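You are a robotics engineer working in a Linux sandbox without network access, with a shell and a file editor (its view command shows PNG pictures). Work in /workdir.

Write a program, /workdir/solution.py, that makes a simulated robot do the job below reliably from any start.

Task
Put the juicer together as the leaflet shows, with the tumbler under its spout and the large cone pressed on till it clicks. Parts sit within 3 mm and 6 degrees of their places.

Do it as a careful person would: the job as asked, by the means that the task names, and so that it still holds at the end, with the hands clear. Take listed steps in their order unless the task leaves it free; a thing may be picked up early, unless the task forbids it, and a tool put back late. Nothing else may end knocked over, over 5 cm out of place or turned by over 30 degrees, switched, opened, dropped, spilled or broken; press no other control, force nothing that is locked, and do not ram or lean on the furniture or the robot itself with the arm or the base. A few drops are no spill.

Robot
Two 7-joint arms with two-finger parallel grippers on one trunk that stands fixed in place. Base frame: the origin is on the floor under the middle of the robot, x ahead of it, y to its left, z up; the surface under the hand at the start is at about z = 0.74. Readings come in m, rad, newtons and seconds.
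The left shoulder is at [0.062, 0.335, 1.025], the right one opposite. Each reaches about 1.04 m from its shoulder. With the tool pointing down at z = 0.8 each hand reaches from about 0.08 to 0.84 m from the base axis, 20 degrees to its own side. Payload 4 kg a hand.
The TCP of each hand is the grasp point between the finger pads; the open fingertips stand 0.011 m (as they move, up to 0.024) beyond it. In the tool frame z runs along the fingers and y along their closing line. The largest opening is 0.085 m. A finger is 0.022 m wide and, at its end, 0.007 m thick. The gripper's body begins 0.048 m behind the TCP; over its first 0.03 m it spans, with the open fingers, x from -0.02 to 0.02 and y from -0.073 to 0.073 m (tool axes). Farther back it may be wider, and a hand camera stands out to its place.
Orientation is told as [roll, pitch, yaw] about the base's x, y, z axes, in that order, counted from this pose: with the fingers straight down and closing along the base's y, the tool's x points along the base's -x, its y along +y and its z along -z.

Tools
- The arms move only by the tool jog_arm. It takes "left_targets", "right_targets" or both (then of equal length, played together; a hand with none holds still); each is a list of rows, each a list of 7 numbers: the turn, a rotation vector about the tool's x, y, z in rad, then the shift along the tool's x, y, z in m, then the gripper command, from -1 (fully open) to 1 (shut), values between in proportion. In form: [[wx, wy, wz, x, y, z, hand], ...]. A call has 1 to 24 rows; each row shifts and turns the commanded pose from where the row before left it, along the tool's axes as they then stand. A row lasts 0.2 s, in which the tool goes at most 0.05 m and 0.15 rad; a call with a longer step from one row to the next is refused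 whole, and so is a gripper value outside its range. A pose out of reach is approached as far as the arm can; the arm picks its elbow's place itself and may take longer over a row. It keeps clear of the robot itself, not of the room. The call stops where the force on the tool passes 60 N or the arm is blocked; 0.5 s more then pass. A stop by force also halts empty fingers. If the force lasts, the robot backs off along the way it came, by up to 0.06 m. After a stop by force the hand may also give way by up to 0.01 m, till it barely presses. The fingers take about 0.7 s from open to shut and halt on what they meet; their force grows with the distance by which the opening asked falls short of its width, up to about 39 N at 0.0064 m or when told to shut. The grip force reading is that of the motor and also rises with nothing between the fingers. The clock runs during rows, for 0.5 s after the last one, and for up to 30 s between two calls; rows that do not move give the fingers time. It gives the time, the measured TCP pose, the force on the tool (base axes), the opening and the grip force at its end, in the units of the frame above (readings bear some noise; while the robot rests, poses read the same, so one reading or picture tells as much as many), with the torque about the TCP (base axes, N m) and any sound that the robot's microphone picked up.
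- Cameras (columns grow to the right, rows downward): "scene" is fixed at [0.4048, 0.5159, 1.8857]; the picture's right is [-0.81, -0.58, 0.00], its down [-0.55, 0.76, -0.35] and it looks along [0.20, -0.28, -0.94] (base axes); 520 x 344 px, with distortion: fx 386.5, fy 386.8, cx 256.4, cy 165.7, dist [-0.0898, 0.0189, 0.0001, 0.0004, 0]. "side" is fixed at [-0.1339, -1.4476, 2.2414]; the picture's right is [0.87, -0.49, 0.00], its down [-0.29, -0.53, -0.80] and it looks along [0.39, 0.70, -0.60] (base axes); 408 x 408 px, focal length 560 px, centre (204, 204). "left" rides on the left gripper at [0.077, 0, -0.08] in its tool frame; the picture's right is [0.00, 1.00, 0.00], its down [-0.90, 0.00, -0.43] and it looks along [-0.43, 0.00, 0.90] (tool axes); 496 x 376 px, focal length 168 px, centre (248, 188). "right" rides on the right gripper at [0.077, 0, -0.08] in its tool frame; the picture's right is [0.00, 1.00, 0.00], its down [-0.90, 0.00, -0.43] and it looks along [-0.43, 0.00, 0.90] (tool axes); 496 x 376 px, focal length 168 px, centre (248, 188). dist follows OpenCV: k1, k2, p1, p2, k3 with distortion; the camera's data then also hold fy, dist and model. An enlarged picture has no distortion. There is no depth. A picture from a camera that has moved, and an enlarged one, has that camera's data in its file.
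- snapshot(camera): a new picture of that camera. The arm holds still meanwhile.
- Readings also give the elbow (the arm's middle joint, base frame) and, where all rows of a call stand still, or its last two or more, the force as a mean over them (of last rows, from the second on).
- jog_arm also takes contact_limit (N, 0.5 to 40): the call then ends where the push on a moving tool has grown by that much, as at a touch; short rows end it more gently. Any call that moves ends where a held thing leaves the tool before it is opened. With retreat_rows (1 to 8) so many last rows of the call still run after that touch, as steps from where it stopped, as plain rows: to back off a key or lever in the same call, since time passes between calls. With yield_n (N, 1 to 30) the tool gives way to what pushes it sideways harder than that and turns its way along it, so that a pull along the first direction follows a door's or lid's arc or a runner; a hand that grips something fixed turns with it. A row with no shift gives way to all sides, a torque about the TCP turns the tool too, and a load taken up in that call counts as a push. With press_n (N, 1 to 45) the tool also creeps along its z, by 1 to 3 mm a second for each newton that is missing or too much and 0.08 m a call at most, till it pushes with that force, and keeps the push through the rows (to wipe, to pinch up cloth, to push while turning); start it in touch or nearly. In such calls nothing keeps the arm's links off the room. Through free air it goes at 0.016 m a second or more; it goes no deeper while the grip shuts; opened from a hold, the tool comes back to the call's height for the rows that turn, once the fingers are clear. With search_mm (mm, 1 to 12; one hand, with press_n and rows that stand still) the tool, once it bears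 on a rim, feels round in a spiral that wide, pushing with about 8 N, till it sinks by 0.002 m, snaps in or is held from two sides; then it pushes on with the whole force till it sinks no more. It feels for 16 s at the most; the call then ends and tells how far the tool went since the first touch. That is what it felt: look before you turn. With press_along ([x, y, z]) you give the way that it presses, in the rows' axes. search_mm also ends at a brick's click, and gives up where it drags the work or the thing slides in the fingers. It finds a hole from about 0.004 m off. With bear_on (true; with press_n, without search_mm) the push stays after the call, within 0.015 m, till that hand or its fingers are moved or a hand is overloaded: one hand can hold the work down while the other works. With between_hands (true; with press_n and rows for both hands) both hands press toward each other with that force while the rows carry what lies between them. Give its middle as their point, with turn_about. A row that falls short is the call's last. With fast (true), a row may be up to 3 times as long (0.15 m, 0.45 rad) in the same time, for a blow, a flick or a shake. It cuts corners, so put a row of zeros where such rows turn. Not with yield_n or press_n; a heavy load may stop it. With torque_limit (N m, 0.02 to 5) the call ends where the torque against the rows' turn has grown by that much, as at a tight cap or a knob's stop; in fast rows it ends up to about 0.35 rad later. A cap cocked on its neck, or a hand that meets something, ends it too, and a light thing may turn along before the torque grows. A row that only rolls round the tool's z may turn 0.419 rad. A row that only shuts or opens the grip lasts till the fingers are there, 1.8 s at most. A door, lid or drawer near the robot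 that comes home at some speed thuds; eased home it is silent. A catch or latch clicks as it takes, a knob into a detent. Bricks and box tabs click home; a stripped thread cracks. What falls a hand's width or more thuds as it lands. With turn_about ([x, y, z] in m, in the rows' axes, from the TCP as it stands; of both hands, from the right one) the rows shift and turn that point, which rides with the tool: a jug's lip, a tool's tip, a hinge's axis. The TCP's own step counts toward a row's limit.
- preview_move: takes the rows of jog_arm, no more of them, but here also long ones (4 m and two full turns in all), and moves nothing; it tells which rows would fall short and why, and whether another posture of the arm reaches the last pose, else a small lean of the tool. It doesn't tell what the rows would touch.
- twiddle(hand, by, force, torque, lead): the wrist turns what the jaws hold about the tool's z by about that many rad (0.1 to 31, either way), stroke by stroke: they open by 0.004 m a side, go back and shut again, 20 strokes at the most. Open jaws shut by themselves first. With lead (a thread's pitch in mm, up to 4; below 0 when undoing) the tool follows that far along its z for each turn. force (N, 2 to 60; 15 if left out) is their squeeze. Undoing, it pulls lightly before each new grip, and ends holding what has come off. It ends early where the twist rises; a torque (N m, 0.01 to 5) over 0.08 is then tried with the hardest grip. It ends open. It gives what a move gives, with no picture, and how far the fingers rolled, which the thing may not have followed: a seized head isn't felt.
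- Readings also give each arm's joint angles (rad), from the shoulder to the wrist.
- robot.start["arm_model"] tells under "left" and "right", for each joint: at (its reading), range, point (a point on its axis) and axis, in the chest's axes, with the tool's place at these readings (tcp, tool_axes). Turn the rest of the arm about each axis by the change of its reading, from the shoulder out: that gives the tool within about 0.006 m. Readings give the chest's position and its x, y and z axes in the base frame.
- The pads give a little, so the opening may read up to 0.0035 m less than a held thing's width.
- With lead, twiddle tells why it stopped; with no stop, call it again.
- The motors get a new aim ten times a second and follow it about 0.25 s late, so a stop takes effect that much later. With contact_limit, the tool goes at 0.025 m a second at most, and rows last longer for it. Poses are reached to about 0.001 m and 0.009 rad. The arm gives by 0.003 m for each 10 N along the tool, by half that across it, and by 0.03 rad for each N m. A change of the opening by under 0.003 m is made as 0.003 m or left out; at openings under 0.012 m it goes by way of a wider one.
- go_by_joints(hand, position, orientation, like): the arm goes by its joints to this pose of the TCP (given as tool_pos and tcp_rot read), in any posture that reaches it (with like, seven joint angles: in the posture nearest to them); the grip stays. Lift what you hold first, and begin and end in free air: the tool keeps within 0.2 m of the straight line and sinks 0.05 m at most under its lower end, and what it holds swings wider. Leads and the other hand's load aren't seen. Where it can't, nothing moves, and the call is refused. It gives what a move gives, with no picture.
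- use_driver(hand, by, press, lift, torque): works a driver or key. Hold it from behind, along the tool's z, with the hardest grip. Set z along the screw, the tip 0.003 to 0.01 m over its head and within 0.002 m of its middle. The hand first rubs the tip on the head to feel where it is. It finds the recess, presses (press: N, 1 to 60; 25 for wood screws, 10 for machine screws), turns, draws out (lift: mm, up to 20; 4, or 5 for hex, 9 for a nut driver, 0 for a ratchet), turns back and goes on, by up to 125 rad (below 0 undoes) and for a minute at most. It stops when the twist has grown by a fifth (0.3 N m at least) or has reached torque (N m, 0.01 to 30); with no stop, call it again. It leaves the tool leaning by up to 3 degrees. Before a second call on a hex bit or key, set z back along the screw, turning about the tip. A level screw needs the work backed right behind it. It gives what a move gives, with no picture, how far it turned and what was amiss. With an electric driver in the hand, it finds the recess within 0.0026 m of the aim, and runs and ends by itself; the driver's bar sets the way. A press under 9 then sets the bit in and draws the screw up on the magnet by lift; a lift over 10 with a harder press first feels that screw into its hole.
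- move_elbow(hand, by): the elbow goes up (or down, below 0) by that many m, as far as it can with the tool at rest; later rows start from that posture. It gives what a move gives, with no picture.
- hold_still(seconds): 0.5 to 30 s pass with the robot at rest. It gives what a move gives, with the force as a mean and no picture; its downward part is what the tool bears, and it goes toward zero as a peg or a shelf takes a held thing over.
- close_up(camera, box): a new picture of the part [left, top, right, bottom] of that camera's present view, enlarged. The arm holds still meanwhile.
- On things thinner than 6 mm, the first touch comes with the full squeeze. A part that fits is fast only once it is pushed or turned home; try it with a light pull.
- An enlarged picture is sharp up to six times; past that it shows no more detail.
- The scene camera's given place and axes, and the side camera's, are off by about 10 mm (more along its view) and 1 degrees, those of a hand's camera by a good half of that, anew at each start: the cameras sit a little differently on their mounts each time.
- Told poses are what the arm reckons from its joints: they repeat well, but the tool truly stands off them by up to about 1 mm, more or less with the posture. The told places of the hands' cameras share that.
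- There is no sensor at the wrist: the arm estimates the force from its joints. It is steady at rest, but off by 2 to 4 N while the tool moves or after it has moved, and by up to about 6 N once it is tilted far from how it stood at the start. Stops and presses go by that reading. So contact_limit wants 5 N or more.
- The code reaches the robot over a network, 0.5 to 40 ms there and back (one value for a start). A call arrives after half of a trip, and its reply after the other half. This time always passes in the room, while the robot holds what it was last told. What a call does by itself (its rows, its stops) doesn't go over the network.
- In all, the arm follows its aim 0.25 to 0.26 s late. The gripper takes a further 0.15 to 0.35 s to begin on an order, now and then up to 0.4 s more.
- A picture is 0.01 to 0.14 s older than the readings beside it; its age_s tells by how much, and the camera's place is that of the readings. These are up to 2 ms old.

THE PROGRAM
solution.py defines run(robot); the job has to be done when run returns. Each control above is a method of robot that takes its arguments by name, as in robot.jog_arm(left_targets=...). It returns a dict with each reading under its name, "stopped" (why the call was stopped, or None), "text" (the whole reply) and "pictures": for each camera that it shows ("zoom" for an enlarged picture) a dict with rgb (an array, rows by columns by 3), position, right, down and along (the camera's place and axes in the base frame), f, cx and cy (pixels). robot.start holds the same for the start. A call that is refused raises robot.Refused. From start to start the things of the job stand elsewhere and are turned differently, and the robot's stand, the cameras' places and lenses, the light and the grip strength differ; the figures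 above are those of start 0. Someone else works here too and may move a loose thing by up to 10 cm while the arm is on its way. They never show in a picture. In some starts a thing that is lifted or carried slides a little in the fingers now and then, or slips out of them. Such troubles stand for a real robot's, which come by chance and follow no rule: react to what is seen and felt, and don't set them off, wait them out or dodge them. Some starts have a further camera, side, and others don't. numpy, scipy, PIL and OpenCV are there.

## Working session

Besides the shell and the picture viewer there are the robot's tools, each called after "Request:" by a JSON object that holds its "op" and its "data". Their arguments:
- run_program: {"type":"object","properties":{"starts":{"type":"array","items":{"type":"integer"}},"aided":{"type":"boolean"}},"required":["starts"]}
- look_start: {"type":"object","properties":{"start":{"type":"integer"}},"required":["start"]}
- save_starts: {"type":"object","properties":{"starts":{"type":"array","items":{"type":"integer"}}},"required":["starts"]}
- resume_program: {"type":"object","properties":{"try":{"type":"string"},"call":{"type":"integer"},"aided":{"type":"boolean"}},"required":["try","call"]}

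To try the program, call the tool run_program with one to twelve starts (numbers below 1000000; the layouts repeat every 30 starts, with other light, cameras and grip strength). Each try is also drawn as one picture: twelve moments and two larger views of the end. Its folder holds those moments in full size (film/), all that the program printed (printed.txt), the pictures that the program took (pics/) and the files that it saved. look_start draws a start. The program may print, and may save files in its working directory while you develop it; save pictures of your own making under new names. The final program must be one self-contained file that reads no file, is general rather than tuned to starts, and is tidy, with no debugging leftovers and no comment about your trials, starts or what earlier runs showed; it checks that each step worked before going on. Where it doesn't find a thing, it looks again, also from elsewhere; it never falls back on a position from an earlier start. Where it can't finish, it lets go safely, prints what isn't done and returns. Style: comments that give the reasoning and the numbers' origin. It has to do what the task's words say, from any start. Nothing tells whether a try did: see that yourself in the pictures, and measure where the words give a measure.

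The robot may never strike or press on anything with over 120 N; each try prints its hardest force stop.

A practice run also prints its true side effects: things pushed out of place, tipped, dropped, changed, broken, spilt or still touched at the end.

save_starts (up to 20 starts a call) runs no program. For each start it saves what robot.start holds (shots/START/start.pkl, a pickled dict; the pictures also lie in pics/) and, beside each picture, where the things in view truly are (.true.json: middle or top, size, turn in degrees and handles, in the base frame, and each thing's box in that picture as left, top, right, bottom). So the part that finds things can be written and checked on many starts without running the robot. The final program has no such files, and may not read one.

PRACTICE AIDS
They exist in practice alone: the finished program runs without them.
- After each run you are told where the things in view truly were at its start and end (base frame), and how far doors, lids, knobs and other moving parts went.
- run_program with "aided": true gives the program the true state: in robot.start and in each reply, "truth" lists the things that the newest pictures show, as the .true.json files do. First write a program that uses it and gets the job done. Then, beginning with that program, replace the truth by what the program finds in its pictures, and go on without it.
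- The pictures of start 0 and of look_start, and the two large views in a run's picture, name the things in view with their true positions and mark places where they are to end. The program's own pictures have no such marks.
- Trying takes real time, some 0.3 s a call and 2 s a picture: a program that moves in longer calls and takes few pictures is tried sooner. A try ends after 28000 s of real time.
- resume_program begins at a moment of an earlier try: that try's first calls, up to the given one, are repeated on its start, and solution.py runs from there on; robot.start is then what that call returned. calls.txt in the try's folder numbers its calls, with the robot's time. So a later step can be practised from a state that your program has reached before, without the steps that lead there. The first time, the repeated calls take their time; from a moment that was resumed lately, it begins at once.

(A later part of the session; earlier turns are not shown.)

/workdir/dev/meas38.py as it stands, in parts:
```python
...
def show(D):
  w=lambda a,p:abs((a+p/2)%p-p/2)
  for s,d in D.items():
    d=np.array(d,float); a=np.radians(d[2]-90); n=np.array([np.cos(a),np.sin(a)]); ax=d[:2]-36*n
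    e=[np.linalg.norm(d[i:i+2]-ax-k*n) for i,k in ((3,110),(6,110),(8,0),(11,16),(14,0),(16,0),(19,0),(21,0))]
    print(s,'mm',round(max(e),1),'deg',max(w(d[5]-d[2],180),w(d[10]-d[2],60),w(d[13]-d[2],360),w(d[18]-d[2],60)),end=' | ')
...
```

View /workdir/runs/038_start223/film.png

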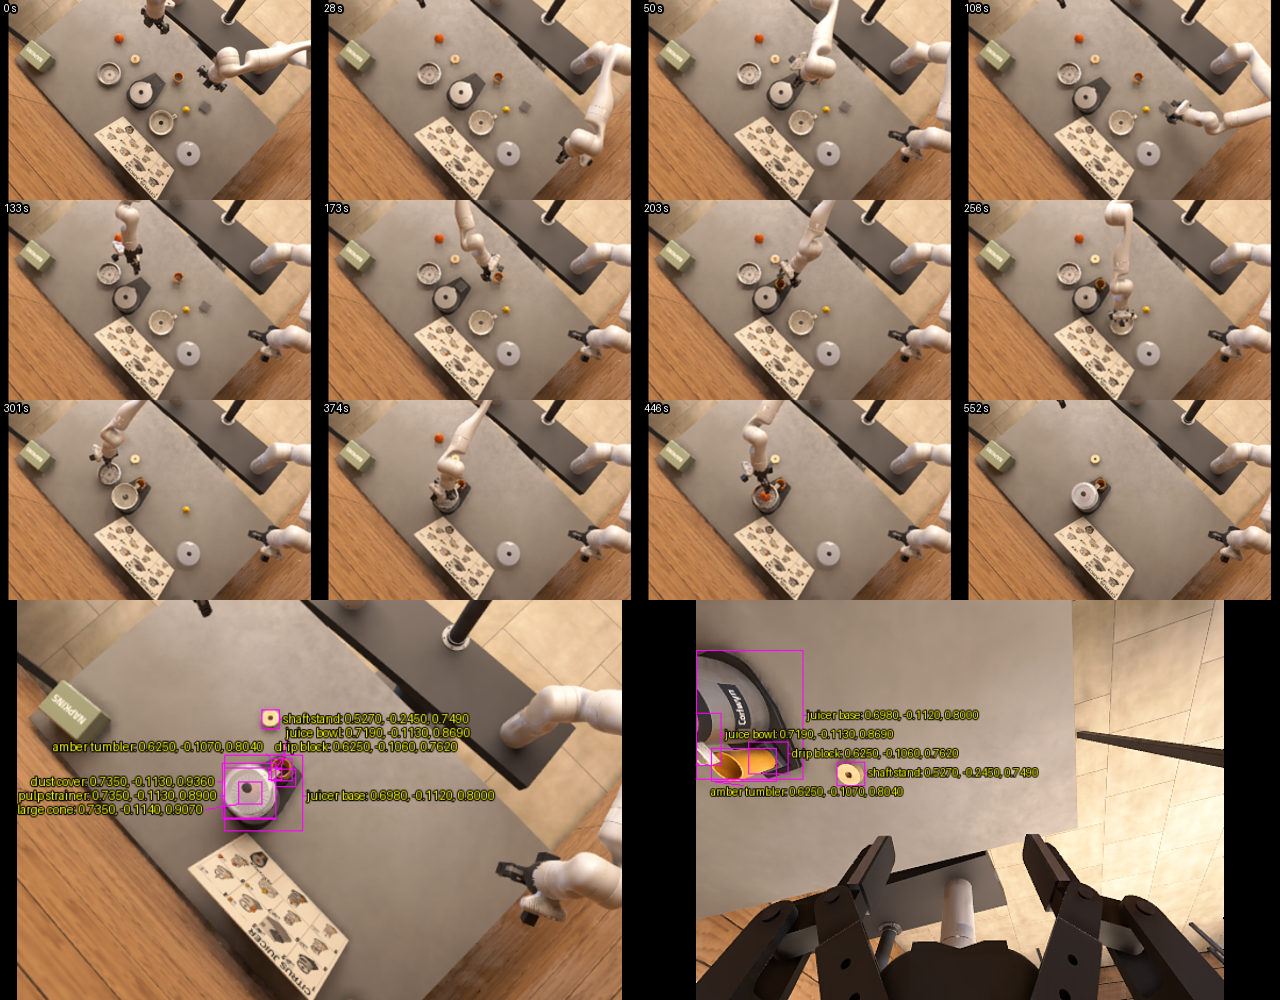

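Request:
{"op": "run_program", "data": {"starts": [224,225,226,227,228,229,241,242,246,247,249,252]}}

```text
start 224: the program ran to its end; ended at 540 s after 349 calls; force stops 0; side effects: none; picture: runs/039_start224/film.png
truly, at the start (base frame, m): juicer base middle [0.672, 0.149, 0.8], turned -86.0 degrees; drip block middle [0.497, 0.304, 0.748], turned 48.0 degrees; amber tumbler middle [0.725, -0.22, 0.774], turned 167.0 degrees; drive shaft middle [0.473, -0.028, 0.777], turned -84.0 degrees; juice bowl middle [0.696, 0.358, 0.764], turned -112.0 degrees; pulp strainer middle [0.807, -0.062, 0.76], turned 180.0 degrees; small cone middle [0.533, 0.45, 0.764], turned 32.0 degrees; dust cover middle [0.664, 0.573, 0.78], turned 117.0 degrees; large cone middle [0.64, -0.014, 0.771], turned 146.0 degrees; shaft stand middle [0.473, -0.028, 0.749], turned -84.0 degrees
truly, at the end (base frame, m): juicer base middle [0.672, 0.149, 0.8], turned -86.0 degrees; drip block middle [0.598, 0.144, 0.762], turned -84.0 degrees; amber tumbler middle [0.598, 0.144, 0.804], turned -159.0 degrees; drive shaft middle [0.708, 0.152, 0.878], turned -86.0 degrees; juice bowl middle [0.692, 0.151, 0.869], turned -86.0 degrees; pulp strainer middle [0.707, 0.152, 0.89], turned -147.0 degrees; small cone middle [0.708, 0.152, 0.9], turned 93.0 degrees; dust cover middle [0.708, 0.152, 0.936], turned 75.0 degrees; large cone middle [0.708, 0.152, 0.907], turned 169.0 degrees

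start 225: the program ran to its end; ended at 585 s after 386 calls; force stops 0; side effects: none; picture: runs/039_start225/film.png
truly, at the start (base frame, m): juicer base middle [0.642, 0.135, 0.8], turned -92.0 degrees; drip block middle [0.45, 0.097, 0.748], turned 152.0 degrees; amber tumbler middle [0.722, -0.265, 0.774], turned -81.0 degrees; drive shaft middle [0.607, -0.14, 0.777], turned -84.0 degrees; juice bowl middle [0.708, 0.33, 0.764], turned -119.0 degrees; pulp strainer middle [0.783, -0.076, 0.76], turned 5.0 degrees; small cone middle [0.551, 0.278, 0.764], turned -123.0 degrees; dust cover middle [0.733, 0.553, 0.78], turned 71.0 degrees; large cone middle [0.485, -0.03, 0.771], turned 119.0 degrees; shaft stand middle [0.607, -0.14, 0.749], turned -84.0 degrees
truly, at the end (base frame, m): juicer base middle [0.642, 0.135, 0.8], turned -92.0 degrees; drip block middle [0.568, 0.137, 0.762], turned -92.0 degrees; amber tumbler middle [0.569, 0.137, 0.804], turned -38.0 degrees; drive shaft middle [0.678, 0.134, 0.878], turned -91.0 degrees; juice bowl middle [0.662, 0.134, 0.869], turned -92.0 degrees; pulp strainer middle [0.677, 0.134, 0.89], turned 18.0 degrees; small cone middle [0.679, 0.134, 0.9], turned -151.0 degrees; dust cover middle [0.678, 0.133, 0.936], turned 40.0 degrees; large cone middle [0.679, 0.134, 0.907], turned 149.0 degrees

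start 226: the program ran to its end; ended at 544 s after 365 calls; force stops 0; side effects: none; picture: runs/039_start226/film.png
truly, at the start (base frame, m): juicer base middle [0.616, 0.01, 0.8], turned -88.0 degrees; drip block middle [0.413, 0.311, 0.748], turned -166.0 degrees; amber tumbler middle [0.478, 0.164, 0.774], turned 94.0 degrees; drive shaft middle [0.396, -0.174, 0.777], turned -113.0 degrees; juice bowl middle [0.682, 0.189, 0.764], turned -113.0 degrees; pulp strainer middle [0.737, -0.183, 0.76], turned 103.0 degrees; small cone middle [0.459, -0.024, 0.764], turned 179.0 degrees; dust cover middle [0.686, 0.424, 0.78], turned -158.0 degrees; large cone middle [0.583, -0.171, 0.771], turned 159.0 degrees; shaft stand middle [0.396, -0.174, 0.749], turned -113.0 degrees
truly, at the end (base frame, m): juicer base middle [0.616, 0.01, 0.8], turned -88.0 degrees; drip block middle [0.543, 0.007, 0.762], turned 92.0 degrees; amber tumbler middle [0.543, 0.007, 0.804], turned 81.0 degrees; drive shaft middle [0.652, 0.011, 0.878], turned -88.0 degrees; juice bowl middle [0.636, 0.011, 0.869], turned -88.0 degrees; pulp strainer middle [0.652, 0.01, 0.89], turned 120.0 degrees; small cone middle [0.652, 0.011, 0.9], turned 151.0 degrees; dust cover middle [0.652, 0.011, 0.936], turned 161.0 degrees; large cone middle [0.652, 0.011, 0.907], turned 167.0 degrees

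start 227: the program ran to its end; ended at 590 s after 377 calls; force stops 0; side effects: none; picture: runs/039_start227/film.png
truly, at the start (base frame, m): juicer base middle [0.654, -0.105, 0.8], turned -122.0 degrees; drip block middle [0.587, 0.108, 0.748], turned -33.0 degrees; amber tumbler middle [0.456, -0.033, 0.774], turned -121.0 degrees; drive shaft middle [0.51, -0.262, 0.777], turned -122.0 degrees; juice bowl middle [0.766, 0.131, 0.764], turned -121.0 degrees; pulp strainer middle [0.677, -0.419, 0.76], turned -41.0 degrees; small cone middle [0.71, 0.332, 0.764], turned -76.0 degrees; dust cover middle [0.587, 0.355, 0.78], turned 177.0 degrees; large cone middle [0.477, -0.389, 0.771], turned -120.0 degrees; shaft stand middle [0.51, -0.262, 0.749], turned -122.0 degrees
truly, at the end (base frame, m): juicer base middle [0.654, -0.105, 0.8], turned -122.0 degrees; drip block middle [0.592, -0.066, 0.762], turned -122.0 degrees; amber tumbler middle [0.593, -0.065, 0.804], turned -138.0 degrees; drive shaft middle [0.685, -0.124, 0.878], turned -122.0 degrees; juice bowl middle [0.671, -0.115, 0.869], turned -122.0 degrees; pulp strainer middle [0.685, -0.123, 0.89], turned -14.0 degrees; small cone middle [0.685, -0.123, 0.9], turned -62.0 degrees; dust cover middle [0.685, -0.123, 0.936], turned 145.0 degrees; large cone middle [0.685, -0.123, 0.907], turned -167.0 degrees; shaft stand middle [0.51, -0.262, 0.749], turned -122.0 degrees

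start 228: the program ran to its end; ended at 557 s after 379 calls; force stops 0; side effects: none; picture: runs/039_start228/film.png
truly, at the start (base frame, m): juicer base middle [0.682, 0.067, 0.8], turned -89.0 degrees; drip block middle [0.479, 0.2, 0.748], turned -142.0 degrees; amber tumbler middle [0.717, -0.094, 0.774], turned -116.0 degrees; drive shaft middle [0.599, -0.155, 0.777], turned -120.0 degrees; juice bowl middle [0.691, 0.294, 0.764], turned -111.0 degrees; pulp strainer middle [0.691, -0.382, 0.76], turned -85.0 degrees; small cone middle [0.501, 0.069, 0.764], turned 151.0 degrees; dust cover middle [0.681, 0.508, 0.78], turned -167.0 degrees; large cone middle [0.64, -0.246, 0.771], turned 76.0 degrees; shaft stand middle [0.599, -0.155, 0.749], turned -120.0 degrees
truly, at the end (base frame, m): juicer base middle [0.682, 0.067, 0.8], turned -89.0 degrees; drip block middle [0.608, 0.065, 0.762], turned 91.0 degrees; amber tumbler middle [0.607, 0.066, 0.804], turned -101.0 degrees; drive shaft middle [0.719, 0.068, 0.878], turned -89.0 degrees; juice bowl middle [0.702, 0.068, 0.869], turned -89.0 degrees; pulp strainer middle [0.718, 0.067, 0.89], turned -9.0 degrees; small cone middle [0.719, 0.068, 0.9], turned 91.0 degrees; dust cover middle [0.719, 0.067, 0.936], turned 164.0 degrees; large cone middle [0.719, 0.068, 0.907], turned 167.0 degrees

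start 229: the program ran to its end; ended at 589 s after 371 calls; force stops 0; side effects: none; picture: runs/039_start229/film.png
truly, at the start (base frame, m): juicer base middle [0.707, 0.053, 0.8], turned -90.0 degrees; drip block middle [0.486, 0.171, 0.748], turned 32.0 degrees; amber tumbler middle [0.467, 0.069, 0.774], turned -31.0 degrees; drive shaft middle [0.515, -0.135, 0.777], turned -47.0 degrees; juice bowl middle [0.739, 0.24, 0.764], turned -112.0 degrees; pulp strainer middle [0.765, -0.193, 0.76], turned -66.0 degrees; small cone middle [0.595, 0.251, 0.764], turned -86.0 degrees; dust cover middle [0.468, 0.406, 0.78], turned -69.0 degrees; large cone middle [0.563, -0.291, 0.771], turned 71.0 degrees; shaft stand middle [0.515, -0.135, 0.749], turned -47.0 degrees
truly, at the end (base frame, m): juicer base middle [0.707, 0.053, 0.8], turned -90.0 degrees; drip block middle [0.634, 0.054, 0.762], turned -90.0 degrees; amber tumbler middle [0.633, 0.053, 0.804], turned -31.0 degrees; drive shaft middle [0.744, 0.053, 0.878], turned -30.0 degrees; juice bowl middle [0.728, 0.053, 0.869], turned -88.0 degrees; pulp strainer middle [0.743, 0.053, 0.89], turned -13.0 degrees; small cone middle [0.744, 0.054, 0.9], turned -150.0 degrees; dust cover middle [0.742, 0.053, 0.936], turned -173.0 degrees; large cone middle [0.744, 0.054, 0.907], turned 105.0 degrees

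start 241: the program ran to its end; ended at 555 s after 385 calls; force stops 0; side effects: none; picture: runs/039_start241/film.png
truly, at the start (base frame, m): juicer base middle [0.677, -0.091, 0.8], turned -91.0 degrees; drip block middle [0.446, 0.046, 0.748], turned -11.0 degrees; amber tumbler middle [0.447, -0.048, 0.774], turned -117.0 degrees; drive shaft middle [0.497, -0.259, 0.777], turned -96.0 degrees; juice bowl middle [0.738, 0.116, 0.764], turned 73.0 degrees; pulp strainer middle [0.881, -0.283, 0.76], turned -82.0 degrees; small cone middle [0.475, 0.165, 0.764], turned 135.0 degrees; dust cover middle [0.611, 0.326, 0.78], turned 20.0 degrees; large cone middle [0.63, -0.37, 0.771], turned -132.0 degrees; shaft stand middle [0.497, -0.259, 0.749], turned -96.0 degrees
truly, at the end (base frame, m): juicer base middle [0.677, -0.091, 0.8], turned -91.0 degrees; drip block middle [0.602, -0.089, 0.762], turned 89.0 degrees; amber tumbler middle [0.602, -0.09, 0.804], turned -132.0 degrees; drive shaft middle [0.713, -0.091, 0.878], turned -31.0 degrees; juice bowl middle [0.697, -0.092, 0.869], turned -91.0 degrees; pulp strainer middle [0.713, -0.092, 0.89], turned -72.0 degrees; small cone middle [0.713, -0.091, 0.9], turned 150.0 degrees; dust cover middle [0.713, -0.092, 0.936], turned -97.0 degrees; large cone middle [0.713, -0.091, 0.907], turned -151.0 degrees; shaft stand middle [0.497, -0.259, 0.749], turned -96.0 degrees

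start 242: the program ran to its end; ended at 563 s after 381 calls; force stops 0; side effects: none; picture: runs/039_start242/film.png
truly, at the start (base frame, m): juicer base middle [0.671, 0.075, 0.8], turned -95.0 degrees; drip block middle [0.49, -0.015, 0.748], turned 29.0 degrees; amber tumbler middle [0.574, -0.263, 0.774], turned -75.0 degrees; drive shaft middle [0.468, -0.165, 0.777], turned -101.0 degrees; juice bowl middle [0.735, 0.264, 0.764], turned -118.0 degrees; pulp strainer middle [0.717, -0.096, 0.76], turned -93.0 degrees; small cone middle [0.412, 0.292, 0.764], turned -115.0 degrees; dust cover middle [0.747, 0.469, 0.78], turned -35.0 degrees; large cone middle [0.7, -0.254, 0.771], turned 33.0 degrees; shaft stand middle [0.468, -0.165, 0.749], turned -101.0 degrees
truly, at the end (base frame, m): juicer base middle [0.671, 0.075, 0.8], turned -95.0 degrees; drip block middle [0.598, 0.08, 0.762], turned 85.0 degrees; amber tumbler middle [0.597, 0.082, 0.804], turned -49.0 degrees; drive shaft middle [0.707, 0.072, 0.878], turned -95.0 degrees; juice bowl middle [0.691, 0.074, 0.869], turned -96.0 degrees; pulp strainer middle [0.708, 0.072, 0.89], turned -84.0 degrees; small cone middle [0.707, 0.072, 0.9], turned -34.0 degrees; dust cover middle [0.707, 0.071, 0.936], turned -66.0 degrees; large cone middle [0.707, 0.072, 0.907], turned 99.0 degrees

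start 246: the program ran to its end; ended at 702 s after 429 calls; force stops 0; side effects: none; picture: runs/039_start246/film.png
truly, at the start (base frame, m): juicer base middle [0.718, 0.098, 0.8], turned -84.0 degrees; drip block middle [0.536, 0.134, 0.748], turned -159.0 degrees; amber tumbler middle [0.567, -0.281, 0.774], turned -25.0 degrees; drive shaft middle [0.625, -0.165, 0.777], turned -75.0 degrees; juice bowl middle [0.752, 0.301, 0.764], turned -107.0 degrees; pulp strainer middle [0.864, -0.1, 0.76], turned -59.0 degrees; small cone middle [0.535, 0.253, 0.764], turned -129.0 degrees; dust cover middle [0.509, 0.445, 0.78], turned -168.0 degrees; large cone middle [0.681, -0.045, 0.771], turned 12.0 degrees; shaft stand middle [0.625, -0.165, 0.749], turned -75.0 degrees
truly, at the end (base frame, m): juicer base middle [0.725, 0.092, 0.8], turned -87.0 degrees; drip block middle [0.651, 0.087, 0.762], turned 93.0 degrees; amber tumbler middle [0.651, 0.088, 0.804], turned 38.0 degrees; drive shaft middle [0.761, 0.094, 0.878], turned -27.0 degrees; juice bowl middle [0.745, 0.093, 0.869], turned -85.0 degrees; pulp strainer middle [0.761, 0.094, 0.89], turned -28.0 degrees; small cone middle [0.761, 0.094, 0.9], turned -87.0 degrees; dust cover middle [0.76, 0.095, 0.936], turned 88.0 degrees; large cone middle [0.761, 0.094, 0.907], turned 19.0 degrees

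start 247: the program ran to its end; ended at 649 s after 410 calls; force stops 0; side effects: none; picture: runs/039_start247/film.png
truly, at the start (base frame, m): juicer base middle [0.635, 0.012, 0.8], turned -89.0 degrees; drip block middle [0.488, -0.141, 0.748], turned 83.0 degrees; amber tumbler middle [0.377, -0.208, 0.774], turned -152.0 degrees; drive shaft middle [0.537, -0.219, 0.777], turned -102.0 degrees; juice bowl middle [0.657, 0.223, 0.764], turned -98.0 degrees; pulp strainer middle [0.863, -0.103, 0.76], turned -83.0 degrees; small cone middle [0.79, 0.035, 0.764], turned -79.0 degrees; dust cover middle [0.616, 0.426, 0.78], turned -128.0 degrees; large cone middle [0.643, -0.292, 0.771], turned -40.0 degrees; shaft stand middle [0.537, -0.219, 0.749], turned -102.0 degrees
truly, at the end (base frame, m): juicer base middle [0.619, -0.017, 0.8], turned -88.0 degrees; drip block middle [0.545, -0.02, 0.762], turned 93.0 degrees; amber tumbler middle [0.545, -0.021, 0.804], turned -134.0 degrees; drive shaft middle [0.655, -0.015, 0.878], turned -27.0 degrees; juice bowl middle [0.638, -0.016, 0.869], turned -87.0 degrees; pulp strainer middle [0.654, -0.015, 0.89], turned -65.0 degrees; small cone middle [0.655, -0.015, 0.9], turned -87.0 degrees; dust cover middle [0.655, -0.015, 0.936], turned -140.0 degrees; large cone middle [0.655, -0.015, 0.907], turned -11.0 degrees; shaft stand middle [0.537, -0.218, 0.749], turned -102.0 degrees
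block: it is not between the fingers; looking again

start 249: the program ran to its end; ended at 550 s after 386 calls; force stops 0; side effects: none; picture: runs/039_start249/film.png
truly, at the start (base frame, m): juicer base middle [0.609, 0.11, 0.8], turned -92.0 degrees; drip block middle [0.47, 0.245, 0.748], turned -57.0 degrees; amber tumbler middle [0.784, 0.133, 0.774], turned 26.0 degrees; drive shaft middle [0.63, -0.077, 0.777], turned -85.0 degrees; juice bowl middle [0.694, 0.297, 0.764], turned -114.0 degrees; pulp strainer middle [0.773, -0.132, 0.76], turned -82.0 degrees; small cone middle [0.442, 0.388, 0.764], turned 31.0 degrees; dust cover middle [0.631, 0.538, 0.78], turned -178.0 degrees; large cone middle [0.459, -0.145, 0.771], turned -73.0 degrees; shaft stand middle [0.63, -0.077, 0.749], turned -85.0 degrees
truly, at the end (base frame, m): juicer base middle [0.609, 0.11, 0.8], turned -92.0 degrees; drip block middle [0.535, 0.112, 0.762], turned -91.0 degrees; amber tumbler middle [0.535, 0.112, 0.804], turned 51.0 degrees; drive shaft middle [0.645, 0.108, 0.878], turned -93.0 degrees; juice bowl middle [0.629, 0.108, 0.869], turned -92.0 degrees; pulp strainer middle [0.645, 0.108, 0.89], turned -53.0 degrees; small cone middle [0.646, 0.108, 0.9], turned 27.0 degrees; dust cover middle [0.645, 0.108, 0.936], turned 135.0 degrees; large cone middle [0.646, 0.108, 0.907], turned -47.0 degrees
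bowl: it is no longer where it was; looking again

start 252: the program ran to its end; ended at 626 s after 382 calls; force stops 0; side effects: none; picture: runs/039_start252/film.png
truly, at the start (base frame, m): juicer base middle [0.469, 0.124, 0.8], turned -109.0 degrees; drip block middle [0.623, 0.391, 0.748], turned 121.0 degrees; amber tumbler middle [0.57, -0.111, 0.774], turned -89.0 degrees; drive shaft middle [0.563, -0.305, 0.777], turned -84.0 degrees; juice bowl middle [0.726, 0.172, 0.764], turned -118.0 degrees; pulp strainer middle [0.721, -0.292, 0.76], turned 145.0 degrees; small cone middle [0.533, 0.365, 0.764], turned -89.0 degrees; dust cover middle [0.766, 0.398, 0.78], turned -81.0 degrees; large cone middle [0.407, -0.349, 0.771], turned -154.0 degrees; shaft stand middle [0.563, -0.305, 0.749], turned -84.0 degrees
truly, at the end (base frame, m): juicer base middle [0.469, 0.124, 0.8], turned -109.0 degrees; drip block middle [0.399, 0.149, 0.762], turned 71.0 degrees; amber tumbler middle [0.398, 0.148, 0.804], turned -63.0 degrees; drive shaft middle [0.503, 0.112, 0.878], turned -49.0 degrees; juice bowl middle [0.489, 0.118, 0.869], turned -109.0 degrees; pulp strainer middle [0.503, 0.112, 0.89], turned -173.0 degrees; small cone middle [0.503, 0.113, 0.9], turned -109.0 degrees; dust cover middle [0.503, 0.113, 0.936], turned -115.0 degrees; large cone middle [0.503, 0.113, 0.907], turned -33.0 degrees; shaft stand middle [0.563, -0.305, 0.749], turned -84.0 degrees
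```

```bash
cd /workdir && cat > dev/meas39.py <<'EOF'
import sys; sys.path.insert(0,'dev')
from meas38 import show
show({224:[672,149,-86, 598,144,-84, 598,144, 708,152,-86, 692,151,-86, 707,152, 708,152,93, 708,152, 708,152],
225:[642,135,-92, 568,137,-92, 569,137, 678,134,-91, 662,134,-92, 677,134, 679,134,-151, 678,133, 679,134],
226:[616,10,-88, 543,7,92, 543,7, 652,11,-88, 636,11,-88, 652,10, 652,11,151, 652,11, 652,11],
227:[654,-105,-122, 592,-66,-122, 593,-65, 685,-124,-122, 671,-115,-122, 685,-123, 685,-123,-62, 685,-123, 685,-123],
228:[682,67,-89, 608,65,91, 607,66, 719,68,-89, 702,68,-89, 718,67, 719,68,91, 719,67, 719,68],
229:[707,53,-90, 634,54,-90, 633,53, 744,53,-30, 728,53,-88, 743,53, 744,54,-150, 742,53, 744,54],
241:[677,-91,-91, 602,-89,89, 602,-90, 713,-91,-31, 697,-92,-91, 713,-92, 713,-91,150, 713,-92, 713,-91],
242:[671,75,-95, 598,80,85, 597,82, 707,72,-95, 691,74,-96, 708,72, 707,72,-34, 707,71, 707,72],
246:[725,92,-87, 651,87,93, 651,88, 761,94,-27, 745,93,-85, 761,94, 761,94,-87, 760,95, 761,94],
247:[619,-17,-88, 545,-20,93, 545,-21, 655,-15,-27, 638,-16,-87, 654,-15, 655,-15,-87, 655,-15, 655,-15],
249:[609,110,-92, 535,112,-91, 535,112, 645,108,-93, 629,108,-92, 645,108, 646,108,27, 645,108, 646,108],
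252:[469,124,-109, 399,149,71, 398,148, 503,112,-49, 489,118,-109, 503,112, 503,113,-109, 503,113, 503,113]})
EOF
python dev/meas39.py; echo; cmp solution.py dev/final_038.py && echo final-unchanged; ls runs/039_start246; grep -nE "search|press_n|stopped|snap|thud" runs/039_start246/calls.txt | cut -c1-150 | head -24; sed -n '200,202p' runs/039_start246/calls.txt | cut -c1-200
```

```text
224 mm 1.0 deg 2.0 | 225 mm 1.1 deg 1.0 | 226 mm 1.3 deg 1.0 | 227 mm 1.9 deg 0.0 | 228 mm 1.2 deg 0.0 | 229 mm 1.4 deg 2.0 | 241 mm 1.2 deg 1.0 | 242 mm 1.6 deg 1.0 | 246 mm 1.5 deg 2.0 | 247 mm 1.4 deg 1.0 | 249 mm 1.3 deg 1.0 | 252 mm 1.2 deg 0.0 | 
final-unchanged
calls.txt
film
film.png
pics
printed.txt
solution.py
200 347.0 s close_up
201 348.5 s jog_arm
202 349.4 s jog_arm
```

View /workdir/runs/039_start246/film.png

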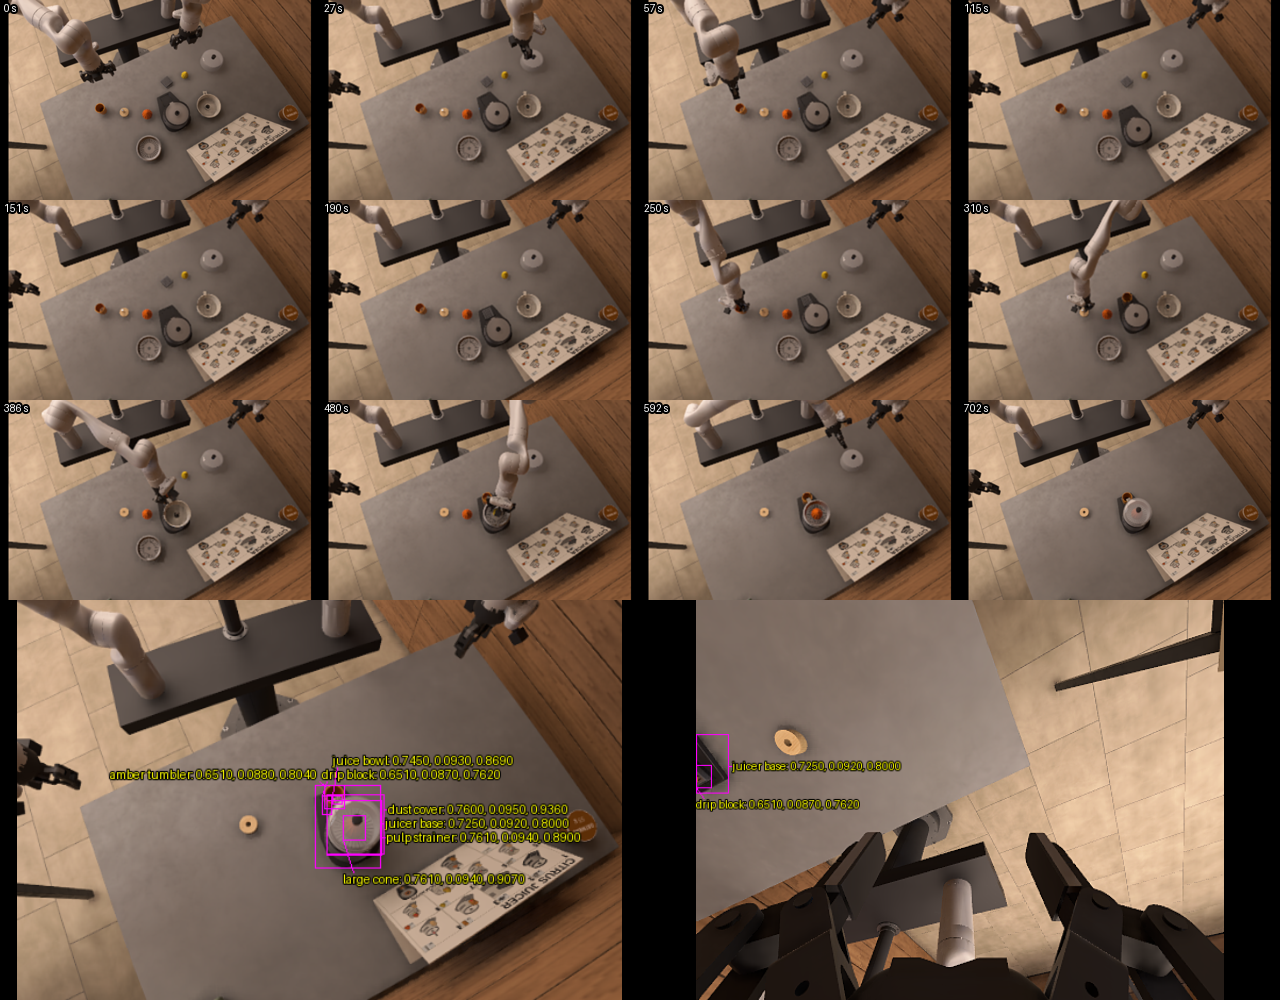

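```bash
cd /workdir && cmp solution.py dev/final_038.py && echo SAME && python3 -m py_compile solution.py && echo COMPILES && wc -l solution.py && grep -nE "open\(|pickle|truth|imwrite|\.save\(|np\.load|json" solution.py | head; ls -dt runs/* | head -30
```

```text
SAME
COMPILES
1764 solution.py
runs/039_start246
runs/039_start247
runs/039_start252
runs/039_start225
runs/039_start229
runs/039_start228
runs/039_start241
runs/039_start226
runs/039_start227
runs/039_start242
runs/039_start224
runs/039_start249
runs/038_start210
runs/038_start200
runs/038_start201
runs/038_start208
runs/038_start203
runs/038_start207
runs/038_start204
runs/038_start209
runs/038_start202
runs/038_start205
runs/038_start223
runs/038_start206
runs/037_start194
runs/037_start52
runs/037_start216
runs/037_start54
runs/036_start218
runs/036_start215
```

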